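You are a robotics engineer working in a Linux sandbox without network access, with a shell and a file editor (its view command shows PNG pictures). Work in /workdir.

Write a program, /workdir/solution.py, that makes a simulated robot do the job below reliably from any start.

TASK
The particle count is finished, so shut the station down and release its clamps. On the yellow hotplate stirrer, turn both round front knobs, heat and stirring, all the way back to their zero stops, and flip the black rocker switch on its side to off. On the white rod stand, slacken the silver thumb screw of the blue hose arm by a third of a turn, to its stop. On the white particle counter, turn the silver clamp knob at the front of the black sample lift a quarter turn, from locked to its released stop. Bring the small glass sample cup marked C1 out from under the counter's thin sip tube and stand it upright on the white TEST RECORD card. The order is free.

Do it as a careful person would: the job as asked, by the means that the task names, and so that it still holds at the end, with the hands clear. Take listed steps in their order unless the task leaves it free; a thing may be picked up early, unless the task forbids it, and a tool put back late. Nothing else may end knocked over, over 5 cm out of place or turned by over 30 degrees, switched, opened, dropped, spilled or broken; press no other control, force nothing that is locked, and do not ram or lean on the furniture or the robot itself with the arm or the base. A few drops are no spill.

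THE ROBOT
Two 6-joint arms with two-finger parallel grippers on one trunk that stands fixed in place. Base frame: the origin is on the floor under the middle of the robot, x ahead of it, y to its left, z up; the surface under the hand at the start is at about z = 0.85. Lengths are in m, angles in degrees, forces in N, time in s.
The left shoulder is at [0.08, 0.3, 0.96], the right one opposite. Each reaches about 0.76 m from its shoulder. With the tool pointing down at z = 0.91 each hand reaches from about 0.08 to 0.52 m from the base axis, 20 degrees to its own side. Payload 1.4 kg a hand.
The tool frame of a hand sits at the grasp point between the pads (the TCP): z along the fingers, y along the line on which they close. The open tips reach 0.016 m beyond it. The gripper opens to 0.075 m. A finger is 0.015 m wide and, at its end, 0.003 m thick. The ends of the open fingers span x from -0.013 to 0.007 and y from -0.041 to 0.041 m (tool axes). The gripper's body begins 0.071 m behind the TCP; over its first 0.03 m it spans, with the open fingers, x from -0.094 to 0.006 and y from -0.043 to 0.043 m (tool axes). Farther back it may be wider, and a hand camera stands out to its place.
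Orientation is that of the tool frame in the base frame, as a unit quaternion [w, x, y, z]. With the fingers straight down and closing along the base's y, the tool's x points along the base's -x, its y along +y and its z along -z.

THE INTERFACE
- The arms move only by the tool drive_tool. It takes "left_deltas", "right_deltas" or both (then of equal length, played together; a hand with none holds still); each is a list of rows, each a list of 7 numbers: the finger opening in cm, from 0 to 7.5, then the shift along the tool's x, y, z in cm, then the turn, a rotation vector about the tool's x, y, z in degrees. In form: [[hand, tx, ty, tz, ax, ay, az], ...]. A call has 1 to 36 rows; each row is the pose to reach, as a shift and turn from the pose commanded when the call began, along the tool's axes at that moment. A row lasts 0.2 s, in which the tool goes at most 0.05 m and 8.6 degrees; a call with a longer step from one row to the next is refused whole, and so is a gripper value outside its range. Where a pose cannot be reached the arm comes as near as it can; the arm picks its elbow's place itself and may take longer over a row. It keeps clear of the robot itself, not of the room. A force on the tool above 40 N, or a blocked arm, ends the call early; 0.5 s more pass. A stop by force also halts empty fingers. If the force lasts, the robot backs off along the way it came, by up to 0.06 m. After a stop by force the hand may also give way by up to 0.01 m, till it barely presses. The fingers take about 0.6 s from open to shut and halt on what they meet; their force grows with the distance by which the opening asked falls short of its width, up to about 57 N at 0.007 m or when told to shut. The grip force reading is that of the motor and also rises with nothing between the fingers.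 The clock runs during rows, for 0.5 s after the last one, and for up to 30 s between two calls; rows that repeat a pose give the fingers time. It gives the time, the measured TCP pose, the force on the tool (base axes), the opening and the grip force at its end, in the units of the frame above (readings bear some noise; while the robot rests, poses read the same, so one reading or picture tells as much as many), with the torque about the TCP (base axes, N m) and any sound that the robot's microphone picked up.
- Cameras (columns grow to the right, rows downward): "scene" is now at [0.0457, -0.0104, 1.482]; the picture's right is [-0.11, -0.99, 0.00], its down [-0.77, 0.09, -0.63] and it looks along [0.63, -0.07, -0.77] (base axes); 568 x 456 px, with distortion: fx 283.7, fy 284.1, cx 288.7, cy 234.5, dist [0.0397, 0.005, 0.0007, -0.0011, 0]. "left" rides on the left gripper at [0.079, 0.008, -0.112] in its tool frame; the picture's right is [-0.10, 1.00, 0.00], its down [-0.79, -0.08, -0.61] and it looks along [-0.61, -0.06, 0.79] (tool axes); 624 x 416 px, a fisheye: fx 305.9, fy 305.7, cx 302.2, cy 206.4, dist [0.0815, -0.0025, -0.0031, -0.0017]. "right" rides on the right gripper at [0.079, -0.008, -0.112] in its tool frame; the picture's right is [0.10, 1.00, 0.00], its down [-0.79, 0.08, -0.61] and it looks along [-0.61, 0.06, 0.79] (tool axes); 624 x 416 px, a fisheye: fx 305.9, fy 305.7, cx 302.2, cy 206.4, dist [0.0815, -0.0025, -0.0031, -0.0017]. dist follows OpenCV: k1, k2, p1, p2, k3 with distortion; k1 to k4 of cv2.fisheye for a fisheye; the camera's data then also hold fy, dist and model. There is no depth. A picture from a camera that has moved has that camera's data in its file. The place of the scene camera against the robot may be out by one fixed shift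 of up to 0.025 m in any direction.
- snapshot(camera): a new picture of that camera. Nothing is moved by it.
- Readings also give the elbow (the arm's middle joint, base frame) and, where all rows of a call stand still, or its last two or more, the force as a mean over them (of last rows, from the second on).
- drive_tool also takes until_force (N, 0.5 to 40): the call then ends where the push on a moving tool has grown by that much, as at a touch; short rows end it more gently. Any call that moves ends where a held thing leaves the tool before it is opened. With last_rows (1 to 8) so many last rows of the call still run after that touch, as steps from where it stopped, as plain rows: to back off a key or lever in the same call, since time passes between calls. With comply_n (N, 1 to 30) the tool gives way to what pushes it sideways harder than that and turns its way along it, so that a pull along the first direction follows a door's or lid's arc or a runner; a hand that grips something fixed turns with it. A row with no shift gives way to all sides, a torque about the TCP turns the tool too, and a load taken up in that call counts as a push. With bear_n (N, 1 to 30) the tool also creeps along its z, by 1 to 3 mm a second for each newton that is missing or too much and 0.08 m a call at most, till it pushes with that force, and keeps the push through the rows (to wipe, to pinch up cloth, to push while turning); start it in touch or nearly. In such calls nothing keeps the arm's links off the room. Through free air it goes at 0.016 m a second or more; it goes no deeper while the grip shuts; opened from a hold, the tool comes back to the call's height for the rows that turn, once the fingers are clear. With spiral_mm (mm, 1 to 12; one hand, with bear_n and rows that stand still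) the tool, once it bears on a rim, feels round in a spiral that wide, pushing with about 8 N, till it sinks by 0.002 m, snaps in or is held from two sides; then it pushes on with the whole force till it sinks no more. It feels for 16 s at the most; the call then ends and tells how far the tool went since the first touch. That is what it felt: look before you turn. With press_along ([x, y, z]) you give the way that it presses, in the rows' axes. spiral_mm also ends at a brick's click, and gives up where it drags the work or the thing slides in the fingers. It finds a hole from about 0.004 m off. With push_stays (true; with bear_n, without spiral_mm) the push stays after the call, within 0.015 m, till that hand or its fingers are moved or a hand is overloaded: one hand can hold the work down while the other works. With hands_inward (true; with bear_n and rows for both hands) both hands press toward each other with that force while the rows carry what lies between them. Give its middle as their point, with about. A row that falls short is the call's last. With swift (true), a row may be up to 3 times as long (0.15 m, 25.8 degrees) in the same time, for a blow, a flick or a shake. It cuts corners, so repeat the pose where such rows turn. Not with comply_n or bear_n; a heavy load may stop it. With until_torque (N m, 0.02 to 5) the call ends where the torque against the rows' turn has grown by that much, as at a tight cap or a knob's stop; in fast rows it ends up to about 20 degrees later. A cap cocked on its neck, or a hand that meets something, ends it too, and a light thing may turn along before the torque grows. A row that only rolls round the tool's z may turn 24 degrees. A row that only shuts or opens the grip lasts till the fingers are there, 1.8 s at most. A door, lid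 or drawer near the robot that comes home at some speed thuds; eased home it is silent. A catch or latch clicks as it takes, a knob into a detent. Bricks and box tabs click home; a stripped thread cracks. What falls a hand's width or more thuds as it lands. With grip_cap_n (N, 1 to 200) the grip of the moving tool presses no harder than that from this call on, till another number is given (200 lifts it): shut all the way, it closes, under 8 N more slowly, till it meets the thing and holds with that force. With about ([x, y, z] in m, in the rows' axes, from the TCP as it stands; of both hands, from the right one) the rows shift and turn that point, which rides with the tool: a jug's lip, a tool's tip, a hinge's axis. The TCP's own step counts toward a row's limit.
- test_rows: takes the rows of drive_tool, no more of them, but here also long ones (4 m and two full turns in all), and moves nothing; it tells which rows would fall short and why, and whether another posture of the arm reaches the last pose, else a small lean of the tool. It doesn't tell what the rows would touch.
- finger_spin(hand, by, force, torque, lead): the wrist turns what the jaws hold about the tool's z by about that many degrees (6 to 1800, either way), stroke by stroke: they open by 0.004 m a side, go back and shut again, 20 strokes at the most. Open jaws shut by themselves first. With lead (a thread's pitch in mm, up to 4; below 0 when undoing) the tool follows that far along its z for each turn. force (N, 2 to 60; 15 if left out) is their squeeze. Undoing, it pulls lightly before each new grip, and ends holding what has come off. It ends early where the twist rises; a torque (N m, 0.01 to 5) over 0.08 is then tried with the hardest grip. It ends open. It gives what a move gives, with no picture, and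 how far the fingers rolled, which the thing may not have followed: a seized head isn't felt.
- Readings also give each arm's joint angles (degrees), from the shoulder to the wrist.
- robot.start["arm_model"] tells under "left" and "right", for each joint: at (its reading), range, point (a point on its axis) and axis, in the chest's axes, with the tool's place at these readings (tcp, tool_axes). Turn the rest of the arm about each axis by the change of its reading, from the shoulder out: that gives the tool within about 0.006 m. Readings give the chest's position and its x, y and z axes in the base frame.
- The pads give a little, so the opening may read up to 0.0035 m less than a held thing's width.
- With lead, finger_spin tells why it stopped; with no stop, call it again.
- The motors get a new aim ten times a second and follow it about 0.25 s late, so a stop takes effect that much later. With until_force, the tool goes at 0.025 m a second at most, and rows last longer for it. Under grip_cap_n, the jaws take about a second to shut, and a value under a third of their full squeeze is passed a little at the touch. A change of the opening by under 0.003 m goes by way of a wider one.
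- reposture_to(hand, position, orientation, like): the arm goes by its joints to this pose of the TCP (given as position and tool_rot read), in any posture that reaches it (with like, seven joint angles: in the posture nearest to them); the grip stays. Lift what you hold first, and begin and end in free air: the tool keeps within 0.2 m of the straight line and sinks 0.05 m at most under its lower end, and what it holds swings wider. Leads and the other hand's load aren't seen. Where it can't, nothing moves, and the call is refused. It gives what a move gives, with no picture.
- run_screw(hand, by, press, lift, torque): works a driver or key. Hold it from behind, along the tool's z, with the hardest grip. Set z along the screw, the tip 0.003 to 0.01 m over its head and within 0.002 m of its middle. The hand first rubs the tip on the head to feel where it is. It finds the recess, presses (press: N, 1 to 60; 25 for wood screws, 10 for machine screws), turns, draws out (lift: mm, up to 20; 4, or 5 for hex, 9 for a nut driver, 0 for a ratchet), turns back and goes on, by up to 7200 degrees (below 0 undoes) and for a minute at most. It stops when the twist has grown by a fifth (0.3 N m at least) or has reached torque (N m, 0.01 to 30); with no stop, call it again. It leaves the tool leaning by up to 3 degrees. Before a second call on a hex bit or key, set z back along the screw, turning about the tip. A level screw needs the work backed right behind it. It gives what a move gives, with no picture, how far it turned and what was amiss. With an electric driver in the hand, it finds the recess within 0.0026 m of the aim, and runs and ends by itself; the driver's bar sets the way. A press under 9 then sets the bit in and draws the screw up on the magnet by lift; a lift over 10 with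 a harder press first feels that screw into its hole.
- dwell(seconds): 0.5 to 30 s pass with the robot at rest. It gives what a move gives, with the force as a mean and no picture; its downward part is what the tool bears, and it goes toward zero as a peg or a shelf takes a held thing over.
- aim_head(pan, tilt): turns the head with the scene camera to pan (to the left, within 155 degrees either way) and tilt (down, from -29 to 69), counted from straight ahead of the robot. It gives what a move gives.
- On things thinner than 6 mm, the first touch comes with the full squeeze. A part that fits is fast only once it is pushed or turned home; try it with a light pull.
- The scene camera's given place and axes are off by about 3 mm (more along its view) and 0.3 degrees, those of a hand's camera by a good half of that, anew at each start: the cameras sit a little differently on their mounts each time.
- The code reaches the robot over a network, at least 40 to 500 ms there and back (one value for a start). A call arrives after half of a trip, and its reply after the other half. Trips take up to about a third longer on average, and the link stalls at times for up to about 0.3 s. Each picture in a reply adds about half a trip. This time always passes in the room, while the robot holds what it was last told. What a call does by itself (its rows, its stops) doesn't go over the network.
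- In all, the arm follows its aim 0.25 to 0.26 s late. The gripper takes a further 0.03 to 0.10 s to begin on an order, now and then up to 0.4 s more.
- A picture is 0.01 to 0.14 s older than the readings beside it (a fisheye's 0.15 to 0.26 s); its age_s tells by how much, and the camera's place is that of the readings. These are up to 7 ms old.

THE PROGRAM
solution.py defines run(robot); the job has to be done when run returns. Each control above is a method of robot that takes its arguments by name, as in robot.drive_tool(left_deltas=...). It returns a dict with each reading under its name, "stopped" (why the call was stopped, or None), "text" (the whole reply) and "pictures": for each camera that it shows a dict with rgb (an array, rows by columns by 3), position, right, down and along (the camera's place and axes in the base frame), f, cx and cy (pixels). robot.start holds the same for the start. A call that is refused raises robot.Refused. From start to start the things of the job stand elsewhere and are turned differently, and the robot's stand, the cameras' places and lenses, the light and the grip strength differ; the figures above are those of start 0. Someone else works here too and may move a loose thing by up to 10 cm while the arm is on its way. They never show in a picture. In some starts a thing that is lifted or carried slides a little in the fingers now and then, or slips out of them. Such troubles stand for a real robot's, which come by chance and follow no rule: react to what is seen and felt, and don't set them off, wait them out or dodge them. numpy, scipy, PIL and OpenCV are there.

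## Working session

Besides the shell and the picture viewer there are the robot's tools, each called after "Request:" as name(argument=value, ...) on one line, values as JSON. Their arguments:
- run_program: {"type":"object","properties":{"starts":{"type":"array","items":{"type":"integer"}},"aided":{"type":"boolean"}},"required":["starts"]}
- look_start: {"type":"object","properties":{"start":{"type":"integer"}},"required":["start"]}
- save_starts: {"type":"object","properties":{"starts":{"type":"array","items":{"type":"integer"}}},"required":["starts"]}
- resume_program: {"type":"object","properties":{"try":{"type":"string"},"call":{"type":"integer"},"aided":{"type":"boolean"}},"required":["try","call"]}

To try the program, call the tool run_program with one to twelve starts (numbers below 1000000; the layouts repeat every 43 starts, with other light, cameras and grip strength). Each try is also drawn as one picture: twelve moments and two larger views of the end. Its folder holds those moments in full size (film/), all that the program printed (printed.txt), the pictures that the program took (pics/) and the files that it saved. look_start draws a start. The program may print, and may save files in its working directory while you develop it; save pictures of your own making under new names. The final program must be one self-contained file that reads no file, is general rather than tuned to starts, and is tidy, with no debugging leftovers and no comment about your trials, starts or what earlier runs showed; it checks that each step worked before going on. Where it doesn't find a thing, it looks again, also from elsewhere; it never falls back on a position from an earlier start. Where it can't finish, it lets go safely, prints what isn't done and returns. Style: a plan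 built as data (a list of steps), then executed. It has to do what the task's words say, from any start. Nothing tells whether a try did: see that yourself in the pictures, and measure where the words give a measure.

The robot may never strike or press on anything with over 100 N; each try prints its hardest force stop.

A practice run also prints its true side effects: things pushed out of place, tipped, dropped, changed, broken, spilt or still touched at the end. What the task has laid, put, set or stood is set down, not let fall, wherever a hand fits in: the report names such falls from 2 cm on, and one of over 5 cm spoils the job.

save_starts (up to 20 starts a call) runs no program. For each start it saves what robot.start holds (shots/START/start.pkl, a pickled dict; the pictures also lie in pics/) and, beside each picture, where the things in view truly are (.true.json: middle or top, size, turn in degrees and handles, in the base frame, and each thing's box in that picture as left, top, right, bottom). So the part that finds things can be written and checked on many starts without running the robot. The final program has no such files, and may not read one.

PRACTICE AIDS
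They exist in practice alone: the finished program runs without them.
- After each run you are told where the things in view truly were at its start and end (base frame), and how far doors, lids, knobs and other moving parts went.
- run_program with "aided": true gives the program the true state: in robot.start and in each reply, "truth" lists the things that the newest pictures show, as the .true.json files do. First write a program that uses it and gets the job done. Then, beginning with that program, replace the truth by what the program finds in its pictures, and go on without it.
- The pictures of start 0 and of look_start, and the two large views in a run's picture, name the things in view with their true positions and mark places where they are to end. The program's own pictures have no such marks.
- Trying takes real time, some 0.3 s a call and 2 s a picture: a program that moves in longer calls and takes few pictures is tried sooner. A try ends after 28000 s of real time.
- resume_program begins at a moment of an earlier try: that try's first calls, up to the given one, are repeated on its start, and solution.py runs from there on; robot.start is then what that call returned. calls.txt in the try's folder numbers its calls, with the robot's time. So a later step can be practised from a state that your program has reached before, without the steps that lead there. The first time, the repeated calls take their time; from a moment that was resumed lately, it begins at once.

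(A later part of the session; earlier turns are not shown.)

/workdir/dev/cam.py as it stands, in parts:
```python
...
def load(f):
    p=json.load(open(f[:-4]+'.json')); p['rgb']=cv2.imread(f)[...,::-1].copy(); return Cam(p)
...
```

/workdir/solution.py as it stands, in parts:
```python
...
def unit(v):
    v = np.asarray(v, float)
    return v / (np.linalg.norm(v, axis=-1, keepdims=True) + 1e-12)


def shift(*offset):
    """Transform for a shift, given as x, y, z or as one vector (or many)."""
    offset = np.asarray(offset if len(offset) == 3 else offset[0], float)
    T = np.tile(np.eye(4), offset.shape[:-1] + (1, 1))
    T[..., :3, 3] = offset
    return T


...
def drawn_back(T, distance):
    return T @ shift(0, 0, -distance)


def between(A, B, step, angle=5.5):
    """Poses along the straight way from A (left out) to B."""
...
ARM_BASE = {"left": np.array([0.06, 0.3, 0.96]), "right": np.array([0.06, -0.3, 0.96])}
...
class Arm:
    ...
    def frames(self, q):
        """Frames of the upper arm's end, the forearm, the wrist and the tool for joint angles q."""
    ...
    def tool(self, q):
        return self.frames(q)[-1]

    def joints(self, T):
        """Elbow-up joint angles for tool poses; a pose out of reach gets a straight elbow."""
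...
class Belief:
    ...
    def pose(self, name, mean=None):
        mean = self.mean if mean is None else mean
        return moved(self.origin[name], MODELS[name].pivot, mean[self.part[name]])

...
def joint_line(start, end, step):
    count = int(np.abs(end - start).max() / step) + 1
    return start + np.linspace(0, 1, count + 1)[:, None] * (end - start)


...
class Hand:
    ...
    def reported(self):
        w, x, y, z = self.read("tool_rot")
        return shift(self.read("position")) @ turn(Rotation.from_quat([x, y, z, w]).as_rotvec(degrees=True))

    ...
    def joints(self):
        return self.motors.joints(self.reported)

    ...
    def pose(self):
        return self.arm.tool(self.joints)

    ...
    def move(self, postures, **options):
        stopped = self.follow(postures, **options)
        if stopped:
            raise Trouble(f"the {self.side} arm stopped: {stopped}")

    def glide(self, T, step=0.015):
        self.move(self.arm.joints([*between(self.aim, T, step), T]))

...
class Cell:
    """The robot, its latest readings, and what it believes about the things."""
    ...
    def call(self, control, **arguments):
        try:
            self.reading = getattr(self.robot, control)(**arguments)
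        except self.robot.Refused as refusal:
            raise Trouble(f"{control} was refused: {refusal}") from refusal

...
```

```bash
cd /workdir && for f in dev/e2.py dev/e3.py dev/cmd_.py dev/fr.py; do echo "--- $f"; cat $f; done; for r in runs/012_start96 runs/013_start96 runs/014_start96; do echo "== $r"; wc -l $r/printed.txt; head -12 $r/printed.txt | cut -c1-200; done
```

```text
--- dev/e2.py
O=np.array([0.62,0.092,0])
SW=O+[0.005,0.267,0.902];HK=O+[-0.122,0.199,0.901];SK=O+[-0.119,0.115,0.901];TS=O+[-0.015,0,1.152];CK=O+[-0.127,-0.386,0.902];CUP=O+[-0.09,-0.309,0.9]
V=[('left',TS,0.2,25,-25,-90),('left',TS,0.2,30,-20,0),('left',TS,0.2,15,-25,80),('left',TS,0.19,0,0,0),('left',TS,0.2,0,10,-80),('left',CUP+[0,0,0.04],0.36,45,-50,0),
('right',TS,0.2,25,25,80),('right',TS,0.22,22,40,0),
('right',CUP+[0,0,0.08],0.3,30,10,0),('right',CK,0.22,35,0,70),('right',CK,0.23,45,-30,0),('right',CK,0.19,40,0,0),('right',CK,0.22,45,45,0)]
def run(robot):
    b=Bot(robot)
    home={}
    for side in('left','right'):
        T=b.cmd[side].copy(); T[2,3]+=0.1; r=b.line(side,T); home[side]=T
    tr=[]
    for i,(side,t,d,p,y,ro) in enumerate(V):
        if i==6: b.joint('left',home['left'])
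        T=viewpose(side,t,d,aim(p,y,ro),10)
        M=T.copy(); M[:3,3]-=0.07*T[:3,2]
        b.joint(side,M); b.line(side,T,hold=2); b.report(side,str(i))
        r=robot.snapshot(camera=side); tr.append(r)
        b.line(side,M)
    b.joint('right',pose(aim(50,20,0),[0.36,-0.2,1.05]))
    b.joint('left',pose(aim(20,-60,-70),[0.33,0.14,1.12]))
    robot.aim_head(pan=-25,tilt=50)
    for R,g in [(aim(60,20,0),7.5),(aim(60,20,0),0),(aim(60,20,90),7.5),(aim(60,20,-90),3)]:
        b.joint('right',pose(R,[0.36,-0.14,1.02]),grip=g,hold=4); b.report('right')
        robot.snapshot(camera='left'); robot.snapshot(camera='scene');robot.snapshot(camera='right')
    pickle.dump((b.log,tr),open('log.pkl','wb'))
--- dev/e3.py
O=np.array([0.62,0.092,0])
def tru(b,n):
    return [t for t in b.last['truth'] if t['name']==n]
def now(robot,side,n):
    r=robot.snapshot(camera=side); return [(t.get('now'),t['centre']) for t in r['truth'] if t['name']==n]
def settle(b,side,T,n=2):
    b.line(side,T,step=0.015,hold=2)
    for i in range(n):
        M=readpose(b.last,side); C=b.cmd[side].copy(); C[:3,3]+=(T[:3,3]-M[:3,3])*0.8
        b.rows(side,[C,C]); print('   settle',np.round((readpose(b.last,side)[:3,3]-T[:3,3])*1000,1))
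def about(p,a,deg): R=rot(a,deg); return pose(R,p-R@p)
def back(T,d): M=T.copy(); M[:3,3]-=d*T[:3,2]; return M
def turn(b,robot,side,name,T,p,a,total,op):
    b.joint(side,back(T,0.08),grip=op); b.line(side,back(T,0.03),hold=2); robot.snapshot(camera=side); settle(b,side,T); robot.snapshot(camera=side)
    C=b.cmd[side]; b.rows(side,[C]*4,grip=0,grip_cap_n=20); b.report(side,name+' grip')
    for k in range(0,total,20):
        b.rows(side,[about(p,a,-(k+j))@C for j in(5,10,15,20)]); b.report(side,'%d'%(k+20)); print('      ',now(robot,side,name),[l for l in b.last['text'].split('\n') if 'sound' in l or 'hear' in l])
    C=b.cmd[side]; b.rows(side,[C]*3,grip=op); b.line(side,back(C,0.08),hold=2); print(now(robot,side,name))
def run(robot):
    b=Bot(robot)
    home={}
    for side in('left','right'):
        T=b.cmd[side].copy(); T[2,3]+=0.1; r=b.line(side,T); home[side]=T
    ax=unit([0.46,0.022,-0.89])
    p=O+[-0.119,0.2,0.893]; turn(b,robot,'left','heat knob',pose(aim(62.7,2.7,70),p-ax*0.02),p,ax,140,5.5)
    p=O+[0,0,1.152]; b.joint('left',pose(aim(20,0,0),[0.42,0.2,1.13])); turn(b,robot,'left','arm thumb screw',pose(aim(0,0,70),p-X*0.021),p,X,140,4.5)
    b.joint('left',pose(aim(20,0,0),[0.42,0.25,1.13]))
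    p=O+[-0.129,-0.386,0.902]; turn(b,robot,'right','lift clamp knob',about(p,X,70)@pose(aim(20,0,0),p-X*0.008),p,X,0,5.8) if 0 else None
    # the switch
    H=pose(rot(Z,2.7),[0.503,0.249,0.85]); f=lambda *p:H[:3,:3]@p+H[:3,3]
    R=aim(40,-25,0)
    b.joint('left',pose(R,f(0.06,0.17,0.13)),grip=0)
    for x in(0.133,0.121):
        tip=lambda *p:pose(R,f(*p)-R[:,2]*0.014)
        b.line('left',tip(x-0.03,0.14,0.07),hold=2); robot.snapshot(camera='left'); settle(b,'left',tip(x,0.12,0.052)); robot.snapshot(camera='left')
        C=b.cmd['left'].copy()
        for k in range(6):
            C[:3,3]-=H[:3,1]*0.004; b.rows('left',[C.copy()]*2); b.report('left','sw%d'%k);  print('      ',now(robot,'left','stirrer power switch'),[l for l in b.last['text'].split('\n') if 'sound' in l or 'hear' in l or 'click' in l])
    b.line('left',pose(R,f(0.06,0.17,0.13)),hold=2); robot.snapshot(camera='left')
    b.joint('left',pose(aim(60,0,0),f(-0.06,0.04,0.12)),hold=2,grip=7.5); robot.snapshot(camera='left')
    b.joint('left',pose(aim(35,-75,0),[0.3,0.09,1.13]))
    b.joint('right',pose(aim(70,20,0),[0.36,-0.2,1.05]))
    for R,g in [(aim(80,20,0),7.5),(aim(80,20,90),7.5),(aim(80,20,-90),0)]:
        b.joint('right',pose(R,[0.34,-0.08,0.97]),grip=g,hold=4)
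        robot.snapshot(camera='left')
    pickle.dump(b.log,open('log.pkl','wb'))
--- dev/cmd_.py
import pickle,sys,numpy as np
sys.path.insert(0,'dev')
exec(open('src/a_geom.py').read()); exec(open('src/b_arm.py').read())
np.set_printoptions(suppress=True,linewidth=200)
def rep(o,side):
    w,x,y,z=o[side+'_tool_rot']; return shift(o[side+'_position'])@turn(Rotation.from_quat([x,y,z,w]).as_rotvec(degrees=True))
def track(run,side):
    L=pickle.load(open(run+'/log.pkl','rb')); A=Arm(side)
    C=shift(0.395,0.3*(1 if side=='left' else -1),0.89)@turn(Y,180)
    out=[]
    for e in L:
        if e['kind']=='drive_tool' and side+'_deltas' in e['kw']:
            rows=np.array(e['kw'][side+'_deltas'])
            path=C@shift(rows[:,1:4]/100)@turn(rows[:,4:])
            C=path[-1]
            M=rep(e['out'],side)
            if e['out']['stopped']: C=M
            j=np.array(e['out'][side+'_joint angles'])
            out.append(dict(n=e['n'],C=C,M=M,qc=A.joints(C),qm=A.joints(M),j=j,path=A.joints(path),where=e['where'],w=np.r_[e['out'][side+'_wrist_force'],e['out'][side+'_ft_torque']],t=e['out']['time'],kind='d'))
        elif e['kind']=='dwell' and out:
            M=rep(e['out'],side); out.append(dict(out[-1],n=e['n'],M=M,qm=A.joints(M),where='dwell',kind='w',w=np.r_[e['out'][side+'_wrist_force'],e['out'][side+'_ft_torque']],t=e['out']['time']))
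    return out
if __name__=='__main__':
    for r in track(sys.argv[1],sys.argv[2]):
        if int(sys.argv[3])<=r['n']<=int(sys.argv[4]):
            print(r['n'],'%-14s'%r['where'][-14:],len(r['path']),'qc',np.round(r['qc'],1),'qm-qc',np.round(r['qm']-r['qc'],2),'M-C',np.round(1000*(r['M'][:3,3]-r['C'][:3,3]),1))
--- dev/fr.py
import sys; sys.path.insert(0,'dev')
from cmd_ import *
def jac(A,q):
    T=A.tool(q); J=np.zeros((6,6))
    for k in range(6):
        T2=A.tool(q+1e-3*np.eye(6)[k]); J[:3,k]=(T2[:3,3]-T[:3,3])/np.radians(1e-3); J[3:,k]=rotvec(T2@inverse(T))/1e-3
    return J
if __name__=='__main__':
    side=sys.argv[2]; A=Arm(side); prev=None
    for r in track(sys.argv[1],side):
        tau=jac(A,r['qm']).T@r['w']
        if int(sys.argv[3])<=r['n']<=int(sys.argv[4]) and prev is not None:
            print(r['n'],'%-8s'%r['where'][-8:],len(r['path']),'q',np.round(r['qm'][1:4],1),'j',r['j'][[1,3,4]],'dc',np.round((r['qc']-prev['qc'])[1:4],2),'dm',np.round((r['qm']-prev['qm'])[1:4],2),'e',np.round((r['qm']-r['qc'])[1:4],2),'tau',np.round(tau[1:4],2))
        prev=r
== runs/012_start96
26 runs/012_start96/printed.txt
{'at': [-0.19, 26.57, 0.0, 93.48, 59.74, 89.61, -0.28], 'range': [[-148.0, 173.0], [-88.0, 118.0], [0.0, 0.0], [2.0, 175.0], [-88.0, 88.0], [2.0, 178.0], [-118.0, 118.0]], 'point': [[0.06, 0.3, -0.040
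.03, -0.01]
right_opening: 0.0752
right_grasp_force: 0.1
right_joint angles: [0.4, 26.7, 0.0, 93.3, 59.7, 90.4, -0.3]
right_elbow: [0.1992, -0.2986, 1.1932]
chest position: [-0.0, 0.0001, 0.96]
chest axes: [[1.0, 0.0001, 0.0], [-0.0001, 1.0, -0.0001], [0.0, 0.0001, 1.0]]
head pan, tilt: [-3.9, 48.0] [0.43291333 0.43572935 1.02881198] [0.4346, 0.4365, 1.0288]
ft_torque: [0.03, 0.0, 0.02]
right_opening: 0.0752
right_grasp_force: 0.0
== runs/013_start96
48 runs/013_start96/printed.txt
zero1 e [-1.5  2.4 -0.7] d [-2.5  0.   0.4] F [-12.7, -9.0, -6.8]
zero1 e [-1.4  1.5 -0.7] d [-2.4 -0.   7.6] F [-10.4, -7.3, -4.3]
zero1 e [-1.4  1.4 -0.7] d [-2.4 -0.   7.7] F [-9.3, -6.6, -6.0]
zero1 e [-1.4  1.4 -0.7] d [-2.4  0.   7.8] F [-9.9, -6.4, -4.7]
zero1 e [-1.4  1.4 -0.7] d [-2.3 -0.   7.8] F [-10.1, -6.0, -4.7]
zero1 e [-1.4  1.4 -0.7] d [-2.3 -0.   7.9] F [-9.6, -7.4, -4.3]
zero1 e [-1.4  1.3 -0.7] d [-2.3 -0.   7.9] F [-8.8, -5.5, -4.7]
zero1 e [-1.4  1.3 -0.7] d [-2.3 -0.   8. ] F [-9.7, -6.1, -3.7]
zero1 e [-1.4  1.3 -0.7] d [-2.3 -0.   8. ] F [-9.4, -7.0, -4.0]
zero1 e [-1.4  1.3 -0.7] d [-2.2 -0.1  8.1] F [-9.5, -6.4, -4.6]
zero8 e [-1.3  1.2 -0.7] d [-2.2 -0.1  8.1] F [-8.3, -5.3, -3.8]
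zero8 e [-1.3  1.2 -0.6] d [-2.2 -0.1  8.1] F [-7.9, -5.5, -3.5]
== runs/014_start96
10 runs/014_start96/printed.txt
159.8 [0.7484, 0.2842, 0.9423] [-5.2, 59.1, 0.0, 51.0, 3.1, 57.9, -16.1] [-9.7, -1.0, -0.9] [0.0, -0.11, -0.04] None
every row is in reach
162.0 [0.7691, 0.2809, 0.947] [-4.8, 67.7, 0.0, 33.8, 10.9, 58.0, -15.7] [-17.8, -0.4, -1.1] [0.05, -0.11, -0.04] None
163.9 [0.7682, 0.2809, 0.942] [-4.8, 68.2, 0.0, 33.3, 11.6, 58.0, -15.7] [-15.0, -1.4, -0.6] [0.01, -0.1, -0.01] None
165.8 [0.7683, 0.2808, 0.942] [-4.8, 68.2, 0.0, 33.3, 11.6, 58.0, -15.7] [-14.9, -0.9, -1.0] [0.0, -0.1, -0.02] None
167.7 [0.7684, 0.2807, 0.942] [-4.8, 68.3, 0.0, 33.2, 11.6, 58.0, -15.7] [-15.2, -0.8, -0.9] [0.03, -0.11, -0.05] None
170.0 [0.7684, 0.2806, 0.942] [-4.8, 68.3, 0.0, 33.2, 11.6, 58.0, -15.7] [-15.1, 0.0, -0.1] [0.03, -0.13, -0.03] None
171.3 [0.7685, 0.2805, 0.942] [-4.8, 68.3, 0.0, 33.2, 11.6, 58.0, -15.7] [-14.2, -1.4, -0.2] [0.02, -0.13, -0.04] None
172.5 [0.7685, 0.2805, 0.942] [-4.8, 68.3, 0.0, 33.1, 11.6, 58.0, -15.7] [-13.2, -1.0, -1.0] [0.02, -0.11, -0.07] None
                                                                                                                                                                                                        
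```

View /workdir/shots/10/pics/000_scene.png

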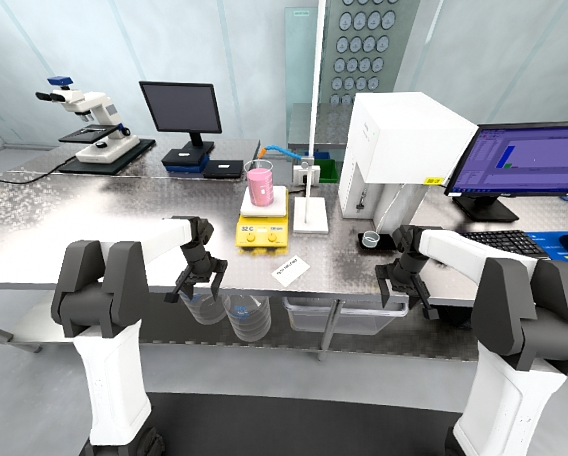

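```bash
cd /workdir && ls shots/10 shots/10/pics; head -8 runs/011_start96/calls.txt | cut -c1-200; grep -n "settle\|TROUBLE\|RES" runs/011_start96/printed.txt | sed 's/  */ /g' | cut -c1-150 | sed 's/F \[.*//' | head -60
```

```text
shots/10:
pics
start.pkl

shots/10/pics:
000_left.json
000_left.png
000_left.true.json
000_right.json
000_right.png
000_right.true.json
000_scene.json
000_scene.png
000_scene.true.json
1 2.0 s drive_tool
2 3.9 s drive_tool
3 7.2 s drive_tool
4 10.5 s drive_tool
5 11.9 s dwell
6 12.2 s snapshot
7 21.2 s drive_tool
8 22.6 s dwell
13: 9 RES pointer_angle 119.76768579945542 0.0s
14: 9 RES plan_stroke left 135 lean 10 0.4s
17: 13 33.8 l zero_knob>turn_dial>reach>settle>glide lag [-1.7 -0.8 3.8] rot [-0.1 -0.3 0.2] op 56.0 
18: 14 35.1 l zero_knob>turn_dial>reach>settle>glide lag [ 1.4 -0.7 0. ] rot [-0.4 -0.1 -0.2] op 56.0 
20: 17 39.1 l zero_knob>turn_dial>reach>settle>glide lag [ 1.1 0.4 -0.3] rot [-0.1 0.2 -0.2] op 56.0 
21: 18 40.8 l zero_knob>turn_dial>reach>settle>glide lag [ 0.4 -0.4 -0.2] rot [ 0. -0.1 -0. ] op 56.0 
27: 23 RES turn_dial heat knob 133.3 True 2.1s
30: 26 RES pointer_angle -0.20813976930969602 0.0s
33: 29 TROUBLE the pointer of the stirring knob cannot be made out @ zero_knob>inspect>pointer>pointer_angle
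36: 32 RES pointer_angle 128.80193963193534 0.0s
37: 32 RES plan_stroke left 144 lean 10 0.5s
40: 36 81.4 l zero_knob>turn_dial>reach>settle>glide lag [-0.4 1.1 0.8] rot [-0.3 -0.2 -0.1] op 56.4 
42: 39 85.5 l zero_knob>turn_dial>reach>settle>glide lag [-2.6 0.5 -6. ] rot [0.9 0.6 0. ] op 56.4 
43: 40 86.8 l zero_knob>turn_dial>reach>settle>glide lag [ 0.7 -0.6 -3.1] rot [0.3 0.1 0.1] op 56.4 
44: 41 88.1 l zero_knob>turn_dial>reach>settle>glide lag [ 0.9 -0.1 -0. ] rot [-0.1 -0.1 -0.1] op 56.4 
45: 42 89.7 l zero_knob>turn_dial>reach>settle>glide lag [ 0.2 -0.7 9.4] rot [-0.7 -0.6 -0.2] op 56.4 
46: 43 91.2 l zero_knob>turn_dial>reach>settle>glide lag [ 1.7 -1.1 -4.9] rot [ 0. -0.1 0.4] op 56.4 
47: 44 92.4 l zero_knob>turn_dial>reach>settle>glide lag [ 1. 0.3 11. ] rot [-0.7 -0.6 -0.3] op 56.4 
48: 45 93.9 l zero_knob>turn_dial>reach>settle>glide lag [ 0.3 -0.5 -6.5] rot [0.1 0.9 0.2] op 56.4 
50: 46 TROUBLE the fingers missed the stirring knob @ zero_knob>turn_dial
56: 52 RES pointer_angle 129.22066148261788 0.0s
57: 52 RES plan_stroke left 144 lean 10 0.4s
60: 56 122.5 l zero_knob>turn_dial>reach>settle>glide lag [-1.2 0.1 -0.8] rot [-0.1 -0.4 0.1] op 56.0 
62: 59 126.5 l zero_knob>turn_dial>reach>settle>glide lag [-0.4 1.8 -1.3] rot [0.4 0.4 0.1] op 56.0 
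63: 60 127.9 l zero_knob>turn_dial>reach>settle>glide lag [ 0.2 -0.2 -4.6] rot [0.3 0.4 0.2] op 56.0 
64: 61 129.2 l zero_knob>turn_dial>reach>settle>glide lag [-0.5 0.3 -1.8] rot [ 0.1 0.2 -0.2] op 56.0 
65: 62 130.8 l zero_knob>turn_dial>reach>settle>glide lag [-1. 0.3 5.5] rot [-0.4 -0.4 -0. ] op 56.0 
66: 63 132.1 l zero_knob>turn_dial>reach>settle>glide lag [ 1.1 -0.8 1.4] rot [-0.3 -0.3 -0. ] op 56.0 
67: 64 133.4 l zero_knob>turn_dial>reach>settle>glide lag [-1.1 0. -2.3] rot [0.4 0.2 0.1] op 56.0 
68: 65 134.7 l zero_knob>turn_dial>reach>settle>glide lag [ 1. 0.4 -3.6] rot [ 0.1 -0.1 -0.1] op 56.0 
75: 70 RES turn_dial stirring knob 143.2 False 2.1s
78: 73 RES pointer_angle 2.289188874839965 0.0s
79: 73 RES plan_press left [ 0.74 -0.52 -0.42] 0.0s
82: 77 166.9 l switch_off>press_switch>settle>glide lag [ 1.5 -2.4 1.4] rot [-0.1 -0.1 0.3] op 0.1 
84: 80 171.6 l switch_off>press_switch>settle>glide lag [ 4.4 -0.7 16.5] rot [-0.5 -2. 1.3] op 0.1 
85: 81 173.3 l switch_off>press_switch>settle>glide lag [ -4.7 0.3 -20.6] rot [ 0.5 2.1 -1.4] op 0.1 
86: 81 TROUBLE the left arm does not get to its place @ switch_off>press_switch>settle
87: 81 RES plan_press left [ 0.74 -0.52 -0.42] 0.0s
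90: 85 179.5 l switch_off>press_switch>settle>glide lag [ 2.7 -2.3 11.9] rot [ 0.1 -0.9 1.2] op 0.1 
91: 86 180.8 l switch_off>press_switch>settle>glide lag [-1.6 1.2 -5.5] rot [-0.1 0.5 -0.4] op 0.1 
92: 87 182.0 l switch_off>press_switch>settle>glide lag [-1. -1. -2.8] rot [ 0.1 0.2 -0.2] op 0.1 
94: 90 186.6 l switch_off>press_switch>settle>glide lag [ 2.8 0.6 16.5] rot [-0.6 -1.9 1.2] op 0.1 
95: 91 188.3 l switch_off>press_switch>settle>glide lag [-2.1 0.1 -5.1] rot [ 0.4 0.9 -0.7] op 0.1 
96: 92 189.6 l switch_off>press_switch>settle>glide lag [-0.5 -0.3 -6.7] rot [ 0.2 0.6 -0.4] op 0.1 
97: 93 190.8 l switch_off>press_switch>settle>glide lag [-1.2 -0.6 -4.7] rot [ 0.1 0.5 -0.2] op 0.1 
103: 99 RES displays_lit False 0.0s
104: 99 RES plan_stroke right 135 lean 20 1.2s
108:103 RES plan_stroke right 85 lean 30 0.7s
111:107 227.5 r slacken_screw>turn_dial>reach>settle>glide lag [ 0.1 -2.2 2.6] rot [ 0.5 -0.4 -0.3] op 47.2 
113:110 231.3 r slacken_screw>turn_dial>reach>settle>glide lag [0.9 0.8 0.1] rot [0. 0. 0.4] op 47.2 
114:111 233.0 r slacken_screw>turn_dial>reach>settle>glide lag [ 1.2 -0.2 -1.9] rot [-0.2 0.4 -0.1] op 47.2 
115:112 234.2 r slacken_screw>turn_dial>reach>settle>glide lag [-0.2 0.5 2.5] rot [ 0. -0.4 0.2] op 47.2 
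116:113 235.6 r slacken_screw>turn_dial>reach>settle>glide lag [ 1.2 1.8 -6.9] rot [-0.2 0.7 -0.4] op 47.2 
117:114 236.9 r slacken_screw>turn_dial>reach>settle>glide lag [-1.6 -2. 11.4] rot [ 0.4 -1. 0.6] op 47.2 
141:137 RES turn_dial thumb screw 85.3 False 5.1s
144:140 RES plan_stroke right 50 lean 0 0.1s
147:144 290.2 r slacken_screw>turn_dial>reach>settle>glide lag [-2.5 -1.3 5.4] rot [-0.7 0.3 0.5] op 46.8 
148:145 291.5 r slacken_screw>turn_dial>reach>settle>glide lag [-0.1 0.4 1.4] rot [-0.1 -0. 0. ] op 46.8 
150:148 295.2 r slacken_screw>turn_dial>reach>settle>glide lag [-0.5 1.2 1.7] rot [-0.1 0.2 0.2] op 46.8 
151:149 296.5 r slacken_screw>turn_dial>reach>settle>glide lag [ 0.4 -0.9 1.7] rot [-0.2 0.1 -0.1] op 46.8 
```

```bash
cd /workdir && cat > dev/x1.py <<'EOF'

import pickle
def eased(hand, postures, first=0.12, gain=1.6):
    """rows end slowly"""
    q = np.array([hand.target, *postures])
    s = np.r_[0, np.cumsum(np.abs(np.diff(q, axis=0))[:, :4].max(1))]
    marks, st = [s[-1]], first
    idx = len(s) - 1
    while True:
        k = np.searchsorted(s, marks[-1]) ; local = s[k] - s[max(k-1,0)]
        if st >= local and local > 0: break
        if marks[-1] - st <= 0: break
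        marks.append(marks[-1] - st); st *= gain
    marks = np.r_[s[1:][s[1:] < marks[-1] - 0.3*st], marks[::-1]]
    return np.transpose([np.interp(marks, s, a) for a in q.T])
def run(robot):
    cell = Cell(robot); hand = cell.hands[0]; A = hand.arm
    rng = np.random.default_rng(1); R = []
    hand.move(joint_line(hand.target, np.array([30, 0, 100, 30, 0, 0.]), 3)[1:])
    for i in range(12):
        while True:
            el = rng.uniform(24, 45); pitch = rng.uniform(15, 45)
            q = np.array([rng.uniform(25, 40), rng.uniform(45, 70), el, 0, rng.uniform(-40, 40), rng.uniform(-60, 60)]); q[3] = 90 + pitch - q[1] - q[2]
            if 0.93 < A.tool(q)[2, 3] < 1.05: break
        T = A.tool(q)
        for variant in (0, 1, 2):
            hand.target = hand.joints
            hand.move(joint_line(hand.target, A.joints(drawn_back(T, 0.08)), 3)[1:]); hand.target = hand.joints
            out = []
            for back, step in ((0.03, 0.015), (0.021, 0.015), (0, 0.008)):
                P = drawn_back(T, back)
                ps = A.joints([*between(hand.aim, P, step), P])
                if variant == 1: ps = eased(hand, ps)
                if variant == 2: ps = eased(hand, ps, 0.05, 1.3)
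                hand.move(ps); e = hand.joints - hand.target
                out.append('%2d %s q %s' % (len(ps), np.round(1000 * hand.lag, 1), np.round(e[1:4], 2)))
                R.append((i, variant, back, q, hand.lag, e))
                hand.target = hand.joints
            print(i, variant, 'el %.0f' % el, ' | '.join(out))
    pickle.dump(R, open('log.pkl', 'wb')); print(' ' * 2500)
EOF
cat src/*.py dev/x1.py > solution.py; python -c "import solution"; rm -rf __pycache__
```

```text
(no output)
```

Request:
resume_program(try="011_start96", call=4)

```text
start 96: the program ran to its end; ended at 344 s after 145 calls; force stops 0; side effects: none; picture: runs/015_start96/film.png
truly, at the start (base frame, m): heat knob middle [0.648, 0.191, 0.901], turned to 120.0 degrees (shut 0.0, open 270.0); stirring knob middle [0.651, 0.107, 0.901], turned to 135.0 degrees (shut 0.0, open 270.0); arm thumb screw middle [0.755, -0.008, 1.152], turned to 0.0 degrees (shut 0.0, open 120.0); lift clamp knob middle [0.643, -0.394, 0.902], turned to 0.0 degrees (shut 0.0, open 90.0); sample cup middle [0.667, -0.278, 0.892], turned 152.0 degrees; test record card middle [0.533, 0.028, 0.851], turned -44.0 degrees; sample lift middle [0.684, -0.352, 0.884], slid to -0.0 (shut 0.0, open 0.035); control key middle [0.613, -0.542, 0.873], slid to -0.0 (shut 0.0, open 0.003); function key middle [0.616, -0.563, 0.873], slid to -0.0 (shut 0.0, open 0.003); shift key middle [0.633, -0.549, 0.874], slid to -0.0 (shut 0.0, open 0.003); caps lock key middle [0.651, -0.541, 0.876], slid to -0.0 (shut 0.0, open 0.003); system key middle [0.618, -0.582, 0.873], slid to -0.0 (shut 0.0, open 0.003); tab key middle [0.67, -0.537, 0.878], slid to -0.0 (shut 0.0, open 0.003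); letter z key middle [0.637, -0.579, 0.874], slid to -0.0 (shut 0.0, open 0.003); grave key middle [0.688, -0.53, 0.88], slid to -0.0 (shut 0.0, open 0.003); letter a key middle [0.654, -0.567, 0.876], slid to -0.0 (shut 0.0, open 0.003)
truly, at the end (base frame, m): heat knob middle [0.648, 0.191, 0.901], turned to 120.0 degrees (shut 0.0, open 270.0); stirring knob middle [0.651, 0.107, 0.901], turned to 135.0 degrees (shut 0.0, open 270.0); arm thumb screw middle [0.755, -0.008, 1.152], turned to 0.0 degrees (shut 0.0, open 120.0); lift clamp knob middle [0.643, -0.394, 0.902], turned to 0.0 degrees (shut 0.0, open 90.0); sample cup middle [0.667, -0.278, 0.892], turned 152.0 degrees; test record card middle [0.533, 0.028, 0.851], turned -44.0 degrees; control key middle [0.613, -0.542, 0.873], slid to -0.0 (shut 0.0, open 0.003); function key middle [0.616, -0.563, 0.873], slid to -0.0 (shut 0.0, open 0.003)
truly, parts that move: heat knob turns from 0 (shut) to 270 (open) degrees: 120 at the start, 120 to 120 on the way, 120 at the end; stirring knob turns from 0 (shut) to 270 (open) degrees: 135 at the start, 135 to 135 on the way, 135 at the end; arm thumb screw turns from 0 (shut) to 120 (open) degrees: 0 at the start, 0 to 0 on the way, 0 at the end; lift clamp knob turns from 0 (shut) to 90 (open) degrees: 0 at the start, 0 to 0 on the way, 0 at the end; sample lift slides from 0 (shut) to 35 (open) mm: -0 at the start, -0 to -0 on the way, -0 at the end; control key slides from 0 (shut) to 3 (open) mm: -0 at the start, -0 to -0 on the way, -0 at the end; function key slides from 0 (shut) to 3 (open) mm: -0 at the start, -0 to -0 on the way, -0 at the end; shift key slides from 0 (shut) to 3 (open) mm: -0 at the start, -0 to -0 on the way, -0 at the end
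```

```bash
cd /workdir && sed 's/  */ /g' runs/015_start96/printed.txt | cut -c1-170 | head -37; python - <<'EOF'
import pickle,numpy as np
np.set_printoptions(precision=2,suppress=True)
R=pickle.load(open('runs/015_start96/log.pkl','rb'))
for v in range(3):
    for b in (0.03,0.021,0):
        L=np.array([r[4] for r in R if r[1]==v and r[2]==b])*1000; E=np.array([r[5] for r in R if r[1]==v and r[2]==b])
        print(v,b,'mean',L.mean(0),'sd',L.std(0),'joint sd',E.std(0))
EOF
```

```text
0 0 el 31 5 [-0.7 0.7 0.5] q [-0.32 0.63 -0.52] | 2 [-0.9 -0.5 1.6] q [-0.52 0.73 -0.37] | 4 [ 0.2 -0.4 -2.6] q [ 0.09 0.3 -0.14]
0 1 el 31 4 [-0.1 1.4 1.1] q [-0.08 0.05 -0.28] | 6 [ 0.3 -0.3 -0.4] q [ 0.14 -0.17 0.1 ] | 3 [ 1. -0.7 -1.7] q [ 0.24 -0.09 -0.06]
0 2 el 31 4 [1.4 0.4 3.4] q [-0.51 0.72 -1.16] | 12 [-1.1 -0.2 0.3] q [-0.36 0.56 -0.13] | 16 [ -1.3 -0.6 -12.3] q [ 0.24 1.61 -0.48]
1 0 el 44 5 [-0.7 1.5 5.9] q [-0.85 0.93 -1.36] | 2 [ 0.2 -0.1 -3.5] q [ 0.41 -0.35 0.56] | 4 [-0.4 -1.7 3.1] q [-0.44 0.18 0.21]
1 1 el 44 4 [ 1.1 -0.1 7.3] q [-0.17 -0.77 0.02] | 6 [-0.7 -0.5 -2.2] q [-0.23 0.75 -0.3 ] | 8 [1.4 0.5 0.8] q [ 0.59 -1.24 0.56]
1 2 el 44 16 [ 0.3 -0.6 6.2] q [-0.8 0.73 -1.09] | 1 [-2.8 -0.1 -2.5] q [-0.64 1.42 -0.41] | 3 [ 2.3 -0.1 1.4] q [ 0.54 -1.15 0.38]
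2 0 el 35 5 [ 1.5 -0. 8.5] q [-0.17 -0.94 0.35] | 2 [-0.4 -0.1 -1.8] q [-0.15 0.7 -0.57] | 4 [-1.1 0.4 -5.3] q [-0.16 1.22 -0.7 ]
2 1 el 35 11 [ 1.4 -1.6 6.9] q [-0.44 -0.15 -0.08] | 7 [-0.4 -0.4 1.8] q [-0.49 0.89 -0.86] | 3 [-0.6 1.7 -2.5] q [-0.27 1.41 -1.5 ]
2 2 el 35 19 [0.6 0.4 9.4] q [-0.25 -1.2 0.94] | 1 [-0.8 0.6 -4.1] q [-0.04 0.97 -0.89] | 18 [ 2.4 -1.2 3.9] q [ 0.83 -2.35 1.34]
3 0 el 36 5 [ 1.3 -0.2 8.4] q [-0.16 -0.94 0.25] | 2 [-1.5 -0.8 -3.8] q [-0.5 1.54 -0.79] | 4 [-0.5 0.6 -3. ] q [ 0.8 -1.38 1.25]
3 1 el 36 4 [0.2 0.9 3.7] q [-0.41 0.59 -1.08] | 1 [-0.3 -0.4 -0.4] q [-0.09 0.17 0.02] | 9 [0.8 0. 4.8] q [ 0.22 -1.18 0.55]
3 2 el 36 18 [ 1.7 -1. 5.9] q [-0.41 0.21 -0.77] | 1 [-0.5 1.2 0.1] q [-0. 0.05 -0.16] | 3 [ 0.6 -1.6 -2.8] q [0.05 0.25 0.09]
4 0 el 27 5 [-0.5 1.6 3.3] q [-0.69 0.99 -1.15] | 2 [-0.2 0.3 -0.6] q [ 0.7 -1.44 1.2 ] | 4 [ 0.8 -0.1 10.5] q [-1.07 0.39 -0.56]
4 1 el 27 4 [-0.1 1. 1.8] q [-0.37 0.69 -0.91] | 7 [-0.3 -1. -0.9] q [-0.15 0.48 -0.22] | 9 [ -4. -2.2 -12. ] q [0.34 0.76 1.09]
4 2 el 27 4 [-1.1 1.1 7. ] q [-1.04 0.96 -0.99] | 13 [-1.3 -0.9 -3.2] q [-0.05 0.5 0.13] | 17 [ 0.1 -1.3 -3.6] q [-0.15 0.84 -0.27]
5 0 el 28 5 [-0.1 -1. 7.4] q [-1.06 1.11 -1.17] | 2 [ 0.3 0.3 -1.6] q [ 0.16 0.12 -0.34] | 4 [ 0.9 -1.3 15.3] q [-0.52 -1.42 0.54]
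5 1 el 28 4 [ 0.1 -0.9 1.8] q [-0.41 0.52 -0.36] | 1 [-0.3 1.2 -3.6] q [ 0.83 -1.36 1.34] | 10 [-1. 0.5 6.7] q [-0.76 0.66 -0.72]
5 2 el 28 4 [-1.9 -0.3 1.5] q [-0.72 1.01 -0.32] | 1 [ 0.5 -0.5 1.5] q [-0.08 0.2 -0.58] | 3 [-0.5 -0.5 5.6] q [-1.38 1.97 -1.31]
6 0 el 30 5 [ 0.4 -1.5 11.7] q [-0.71 -0.53 0.15] | 3 [-0.9 0.7 -1.7] q [-0.33 1.21 -1.12] | 4 [ 0.9 -1.1 15.7] q [-0.66 -0.88 -0.34]
6 1 el 30 10 [-1.8 -0.5 3.7] q [-0.66 0.32 0.35] | 1 [-0.5 0. -0.5] q [-0.42 0.98 -0.73] | 10 [-0.3 -0.6 -0.1] q [-0.43 0.88 -0.47]
6 2 el 30 4 [ 0.7 -1.3 6.7] q [-0.69 0.67 -1.21] | 1 [-0.8 0.9 -0.7] q [ 0.35 -0.86 0.99] | 3 [ 1.2 -0.1 6.9] q [-0.66 0.64 -1.21]
7 0 el 41 5 [ 0.4 -1.3 2.5] q [-0.23 -0.1 0.13] | 2 [-2.5 -2.3 -3.2] q [-0.88 2.02 -0.69] | 4 [2.5 1.1 3.5] q [ 0.91 -2.23 0.85]
7 1 el 41 4 [ 1.5 -0.1 7.1] q [-0.54 0.04 -0.72] | 1 [ 1. -0.9 1. ] q [ 0.01 -0.21 0.07] | 3 [0.8 1. 0.6] q [-0.2 0.46 -0.74]
7 2 el 41 4 [1.5 0.2 8.1] q [-0.46 -0.31 -0.52] | 1 [-0.3 -1.1 -2.1] q [-0.33 1. -0.55] | 3 [ 0.8 0.3 -0.5] q [ 0.33 -0.53 0.22]
8 0 el 26 5 [-0.1 0.1 4.2] q [-1.27 2.04 -1.85] | 2 [-0.1 -0.2 -2. ] q [-0.08 0.55 -0.38] | 4 [ 1.9 0.2 13.5] q [-0.09 -1.89 0.44]
8 1 el 26 9 [-1.7 -1.7 5. ] q [-1.01 0.86 -0.11] | 1 [-0.5 0.5 -3. ] q [-0.36 1.42 -1.12] | 3 [ 2. -0.6 6. ] q [ 0.34 -1.53 0.42]
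8 2 el 26 17 [-0.7 -1.6 -3.8] q [-0.59 1.82 -1.09] | 1 [ 0.2 -0.9 7.2] q [-0.81 0.45 -0.47] | 18 [ -4.7 -3. -28.8] q [1.26 1.81 0.59]
9 0 el 42 6 [ 0.3 0.1 -1. ] q [-0.42 1.29 -1.32] | 2 [ 0.4 -0.8 1.3] q [-0.18 0.15 -0.14] | 4 [-1.7 -1.3 1.2] q [-0.78 1.08 -0.21]
9 1 el 42 4 [ 0.8 -0.8 6. ] q [-0.52 0.11 -0.38] | 1 [ 0.3 -0.3 -0.3] q [-0.19 0.52 -0.49] | 9 [ 0.5 -0.3 1.5] q [ 0.3 -0.98 0.77]
9 2 el 42 17 [-0.3 -0.1 5.8] q [-0.5 -0.06 -0.02] | 12 [-0.8 0.1 -2. ] q [-0.41 1.28 -1.02] | 16 [1.1 0.4 2. ] q [ 0.42 -1.11 0.52]
10 0 el 39 5 [-1.3 -0.7 7.5] q [-1.1 1.04 -0.95] | 2 [-0.4 0.7 0.4] q [-0.22 0.52 -0.58] | 4 [-1.1 -1.7 -6.7] q [-0.02 0.7 0.37]
10 1 el 39 10 [-0.4 -0.5 6.5] q [-0.73 0.69 -1.02] | 1 [-0.3 0.2 -1.6] q [-0.21 0.81 -0.7 ] | 3 [ 0.3 -1.3 -4.5] q [ 0.04 0.54 -0.1 ]
10 2 el 39 4 [-0.1 0.6 8.1] q [-0.62 0.2 -0.74] | 1 [-2. -0.8 -0.9] q [-0.41 0.62 0.18] | 3 [-0.1 0.4 -4.8] q [-0.14 1.3 -1.07]
11 0 el 36 5 [-0.2 1.2 10.1] q [-1.37 1.12 -1.37] | 3 [-1. -0.1 -3.6] q [-0.41 1.48 -0.92] | 4 [-0.7 0.4 -1.4] q [ 0.02 0.18 -0.01]
11 1 el 36 4 [2.4 0.8 8.2] q [-0.22 -0.72 -0.27] | 1 [-0.5 -1.2 -1.4] q [ 0.25 -0.45 0.74] | 8 [-1. 1.7 2.7] q [-0.34 0.25 -0.27]
11 2 el 36 4 [-0.1 1.8 5.7] q [-0.49 0.11 -0.51] | 1 [-0.6 -1. -1.9] q [ 0.36 -0.59 0.85] | 3 [ 0.7 1.3 -2.8] q [ 0.86 -1.1 0.46]
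 
0 0.03 mean [0.02 0.05 5.74] sd [0.77 1.01 3.72] joint sd [0.11 0.42 0.91 0.74 0.18 0.18]
0 0.021 mean [-0.58 -0.25 -1.54] sd [0.8  0.77 1.8 ] joint sd [0.07 0.41 0.89 0.62 0.19 0.18]
0 0 mean [ 0.15 -0.41  3.65] sd [1.25 0.93 7.78] joint sd [0.07 0.57 1.14 0.55 0.12 0.08]
1 0.03 mean [ 0.28 -0.16  4.92] sd [1.19 0.99 2.34] joint sd [0.09 0.24 0.51 0.42 0.24 0.18]
1 0.021 mean [-0.18 -0.27 -0.96] sd [0.47 0.64 1.47] joint sd [0.08 0.34 0.73 0.67 0.21 0.12]
1 0 mean [ 0.   -0.02  0.19] sd [1.5 1.1 4.9] joint sd [0.12 0.38 0.94 0.72 0.25 0.12]
2 0.03 mean [ 0.17 -0.02  5.32] sd [1.04 0.95 3.41] joint sd [0.12 0.2  0.73 0.59 0.2  0.22]
2 0.021 mean [-0.86 -0.23 -0.69] sd [0.85 0.75 2.83] joint sd [0.08 0.34 0.66 0.6  0.18 0.13]
2 0 mean [ 0.23 -0.5  -2.98] sd [1.78 1.09 9.25] joint sd [0.1  0.68 1.35 0.79 0.21 0.1 ]
```

```bash
cd /workdir && cat > dev/x2.py <<'EOF'

import pickle
def plain(hand, delta):
    """shift the command by a base-frame offset, with no lead"""
    R = hand.reported[:3, :3]
    row = [100 * hand.grip, *(100 * delta @ R), 0, 0, 0]
    hand.cell.call("drive_tool", left_deltas=[row])
def run(robot):
    cell = Cell(robot); hand = cell.hands[0]; A = hand.arm
    rng = np.random.default_rng(2); R = []
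    hand.move(joint_line(hand.target, np.array([30, 0, 100, 30, 0, 0.]), 3)[1:])
    for i in range(10):
        while True:
            el = rng.uniform(33, 48); pitch = rng.uniform(15, 45)
            q = np.array([rng.uniform(25, 40), rng.uniform(45, 70), el, 0, rng.uniform(-40, 40), rng.uniform(-60, 60)]); q[3] = 90 + pitch - q[1] - q[2]
            if 0.93 < A.tool(q)[2, 3] < 1.05: break
        T = A.tool(q)
        for variant in 'ABCD':
            hand.target = hand.joints
            hand.move(joint_line(hand.target, A.joints(drawn_back(T, 0.08)), 3)[1:]); hand.target = hand.joints
            for back, step in ((0.03, 0.015), (0, 0.008)):
                hand.target = hand.joints
                hand.glide(drawn_back(T, back), step)
            miss = lambda: hand.pose[:3, 3] - T[:3, 3]
            E = [miss()]; bias = np.zeros(3)
            for k in range(5):
                if variant == 'A': hand.target = hand.joints; hand.glide(T)
                if variant == 'B': plain(hand, -0.7 * miss())
                if variant == 'C':
                    bias -= miss() * (0.8, 0.5, 0.4, 0.3, 0.3)[k]; P = shift(bias) @ T
                    hand.move(A.joints([drawn_back(P, 0.008), drawn_back(P, 0.016), drawn_back(P, 0.016), drawn_back(P, 0.01), drawn_back(P, 0.005), P]))
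                if variant == 'D':
                    m = miss(); r = unit(A.frames(hand.joints)[2][:3, 3] - ARM_BASE['left'])
                    plain(hand, -(m - r * (m @ r)))
                E.append(miss())
            E = 1000 * np.array(E); R.append((i, variant, q, E))
            print(i, variant, 'el %.0f' % el, 'z', np.round(E[:, 2], 1), 'xy', np.round(np.hypot(*E.T[:2]), 1))
    pickle.dump(R, open('log.pkl', 'wb')); print(' ' * 2500)
EOF
cat src/*.py dev/x2.py > solution.py; python -c "import solution"; rm -rf __pycache__
```

```text
(no output)
```

Request:
resume_program(try="011_start96", call=4)

```text
start 96: the program ran to its end; ended at 585 s after 321 calls; force stops 0; side effects: none; picture: runs/016_start96/film.png
truly, at the start (base frame, m): heat knob middle [0.648, 0.191, 0.901], turned to 120.0 degrees (shut 0.0, open 270.0); stirring knob middle [0.651, 0.107, 0.901], turned to 135.0 degrees (shut 0.0, open 270.0); arm thumb screw middle [0.755, -0.008, 1.152], turned to 0.0 degrees (shut 0.0, open 120.0); lift clamp knob middle [0.643, -0.394, 0.902], turned to 0.0 degrees (shut 0.0, open 90.0); sample cup middle [0.667, -0.278, 0.892], turned 152.0 degrees; test record card middle [0.533, 0.028, 0.851], turned -44.0 degrees; sample lift middle [0.684, -0.352, 0.884], slid to -0.0 (shut 0.0, open 0.035); control key middle [0.613, -0.542, 0.873], slid to -0.0 (shut 0.0, open 0.003); function key middle [0.616, -0.563, 0.873], slid to -0.0 (shut 0.0, open 0.003); shift key middle [0.633, -0.549, 0.874], slid to -0.0 (shut 0.0, open 0.003); caps lock key middle [0.651, -0.541, 0.876], slid to -0.0 (shut 0.0, open 0.003); system key middle [0.618, -0.582, 0.873], slid to -0.0 (shut 0.0, open 0.003); tab key middle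 [0.67, -0.537, 0.878], slid to -0.0 (shut 0.0, open 0.003); letter z key middle [0.637, -0.579, 0.874], slid to -0.0 (shut 0.0, open 0.003); grave key middle [0.688, -0.53, 0.88], slid to -0.0 (shut 0.0, open 0.003); letter a key middle [0.654, -0.567, 0.876], slid to -0.0 (shut 0.0, open 0.003)
truly, at the end (base frame, m): heat knob middle [0.648, 0.191, 0.901], turned to 120.0 degrees (shut 0.0, open 270.0); stirring knob middle [0.651, 0.107, 0.901], turned to 135.0 degrees (shut 0.0, open 270.0); arm thumb screw middle [0.755, -0.008, 1.152], turned to 0.0 degrees (shut 0.0, open 120.0); lift clamp knob middle [0.643, -0.394, 0.902], turned to 0.0 degrees (shut 0.0, open 90.0); sample cup middle [0.667, -0.278, 0.892], turned 152.0 degrees; test record card middle [0.533, 0.028, 0.851], turned -44.0 degrees; control key middle [0.613, -0.542, 0.873], slid to -0.0 (shut 0.0, open 0.003); function key middle [0.616, -0.563, 0.873], slid to -0.0 (shut 0.0, open 0.003)
truly, parts that move: heat knob turns from 0 (shut) to 270 (open) degrees: 120 at the start, 120 to 120 on the way, 120 at the end; stirring knob turns from 0 (shut) to 270 (open) degrees: 135 at the start, 135 to 135 on the way, 135 at the end; arm thumb screw turns from 0 (shut) to 120 (open) degrees: 0 at the start, 0 to 0 on the way, 0 at the end; lift clamp knob turns from 0 (shut) to 90 (open) degrees: 0 at the start, 0 to 0 on the way, 0 at the end; sample lift slides from 0 (shut) to 35 (open) mm: -0 at the start, -0 to -0 on the way, -0 at the end; control key slides from 0 (shut) to 3 (open) mm: -0 at the start, -0 to -0 on the way, -0 at the end; function key slides from 0 (shut) to 3 (open) mm: -0 at the start, -0 to -0 on the way, -0 at the end; shift key slides from 0 (shut) to 3 (open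) mm: -0 at the start, -0 to -0 on the way, -0 at the end
```

```bash
cd /workdir && sed 's/  */ /g' runs/016_start96/printed.txt | cut -c1-170 | head -40 | sort -k2,2 -s
```

```text
0 A el 36 z [ -6.2 11.9 -16.6 15.3 -16. 19. ] xy [0.5 1.5 0.3 1.5 1.7 0.5]
1 A el 39 z [-2.2 -2.9 -5.1 -1.2 7.3 4.4] xy [2.7 0.4 0.5 1.9 0.4 2.1]
2 A el 39 z [ -3.4 6.6 -14.3 5.1 11.2 -6.8] xy [1.3 0.8 0.8 0.8 0.3 1.2]
3 A el 41 z [-0.9 -5. 3.1 2.4 4. -9.2] xy [3.7 1.8 0.4 0.5 0.5 0.8]
4 A el 45 z [ 0.4 -0.2 -0.7 -1.9 3. 1. ] xy [0.5 0.7 1.2 1.9 1.1 1.2]
5 A el 34 z [-12. 9.7 -3. -4.8 0.3 0.7] xy [3.1 2.7 1.1 0.7 0.7 0.4]
6 A el 44 z [-0.2 0.8 -6.1 -2.2 3.8 4.1] xy [1.1 0.7 0.6 1.3 0.6 0.7]
7 A el 43 z [-0.6 -0.1 -3.9 2.6 6.3 -0.4] xy [2.2 0.5 0.3 0.4 0.4 1.7]
8 A el 33 z [ 0.5 0.2 -13. 10.8 -7.5 -1.7] xy [2.2 2. 2.6 2.5 2.3 1.8]
9 A el 48 z [-0.2 -0.5 -3.8 -2.7 0.5 9.8] xy [1.5 1.2 1.3 1.1 1.6 2.1]
0 B el 36 z [-17.8 23.3 -33. 35.2 -41.4 25.9] xy [2.2 2.1 0.9 1.2 0.5 4.1]
1 B el 39 z [-0.8 0.9 0.9 -0.1 0. 0. ] xy [0.3 0.6 0.6 0.5 0.5 0.6]
2 B el 39 z [ -6.7 4.3 1.4 -3. -13.6 2.1] xy [1.7 0.7 2. 2.1 0.9 1. ]
3 B el 41 z [-2.3 -1.9 -0.1 0.4 0.6 0.8] xy [1. 1.1 0.8 0.2 0.1 0.5]
4 B el 45 z [ 2.9 1.2 0.5 0.4 0.4 -0.2] xy [2.5 1.6 1.8 0.1 0.1 1.2]
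5 B el 34 z [-5.7 2.6 2.1 -9. 9.5 1.8] xy [1.4 1.5 0.9 1.3 0.9 0.6]
6 B el 44 z [ 0.4 0.5 0.5 0.6 -6.2 2.5] xy [0.8 0.9 0.6 0.9 1.1 0.3]
7 B el 43 z [-2.8 -0.4 -0.1 1.7 1.5 1.6] xy [2.2 0.9 0.7 0.4 0.3 0.4]
8 B el 33 z [ -2.3 2.9 5.1 -21. 10.9 -4.8] xy [2.8 0.2 1.8 0.6 1. 0.8]
9 B el 48 z [ 1.2 1.7 -1.9 -2.1 -1.9 -3.1] xy [0.9 1.4 0.8 0.7 1. 0.8]
0 C el 36 z [-9.5 9. -8.7 7.5 -4.6 7.3] xy [1.7 1.8 0.8 0.4 0.4 1.3]
1 C el 39 z [-4.3 -0.8 -2.9 -0.4 2.1 5.2] xy [1.3 1.9 1. 2.9 1.1 0.9]
2 C el 39 z [-4.6 1.1 -1.2 1.3 0.4 -0.7] xy [1.2 1.3 0.7 0.6 1.3 0.2]
3 C el 41 z [-0.9 -1.4 -3.7 1. -1.1 -0.8] xy [1.5 1.1 0.9 1.2 1.8 1.3]
4 C el 45 z [ 1.7 -1.4 -1.5 -0.1 0.1 -0.6] xy [0.5 0.6 0.7 1. 1.1 1.4]
5 C el 34 z [-3.4 1.3 -3.4 -3.1 2. 6.8] xy [2. 2.1 0.2 0.2 0.9 2.8]
6 C el 44 z [ 2.6 -0.2 -1.9 -1.7 1.8 -1.5] xy [0.9 0.4 0.9 0.8 1.3 0.4]
7 C el 43 z [-0. -1. 0.5 1. -1. 0.7] xy [2.2 0.6 0.8 0.6 1.2 0.5]
8 C el 33 z [ 4.9 -8.3 5.4 4. -8.1 4.9] xy [1.6 2. 2.6 1.9 1.4 2.3]
9 C el 48 z [-4.8 -0.1 -1.6 -0.7 -0.2 -0.6] xy [3.3 0.8 1.7 0.5 0.6 0.2]
0 D el 36 z [-16.6 -8.9 -2.5 2.4 11.6 4.6] xy [3.4 4. 5.6 6.3 5.8 2.8]
1 D el 39 z [-1.7 0.7 -0.1 -2.8 -3.4 -1.7] xy [1. 0.7 1.1 1.1 1.8 2.8]
2 D el 39 z [-5.1 -1.3 0.2 0.3 0.1 0.2] xy [2.7 2. 2.2 2.1 1.9 1.8]
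3 D el 41 z [-2.5 -3.4 -1.6 3.9 -1.2 -1.4] xy [0.5 0.3 1.5 0.9 1. 1. ]
4 D el 45 z [ 0.4 -1.1 -1.3 -1. -0.3 -0. ] xy [1.9 1. 0.7 1. 1.3 1.3]
5 D el 34 z [ 0.2 -0.7 1.5 1.9 -9.8 -12.4] xy [2.1 1.7 2.1 2. 1.6 1.7]
6 D el 44 z [-2.8 -1.1 2.4 2.8 -0.2 -1.9] xy [1. 1.2 1.3 0.6 0.8 0.6]
7 D el 43 z [-1.3 0.7 -0.3 -0.5 -1.4 -0.2] xy [2.1 1.8 1.5 1.8 0.8 1.1]
8 D el 33 z [-1.9 0.7 0.3 0.6 -0.9 -1. ] xy [2.4 0.7 0.4 0.3 0.5 0.5]
9 D el 48 z [0.9 0.3 1.5 0.1 0.5 0.4] xy [1.5 1.9 1.6 1.7 1.8 1.9]
```

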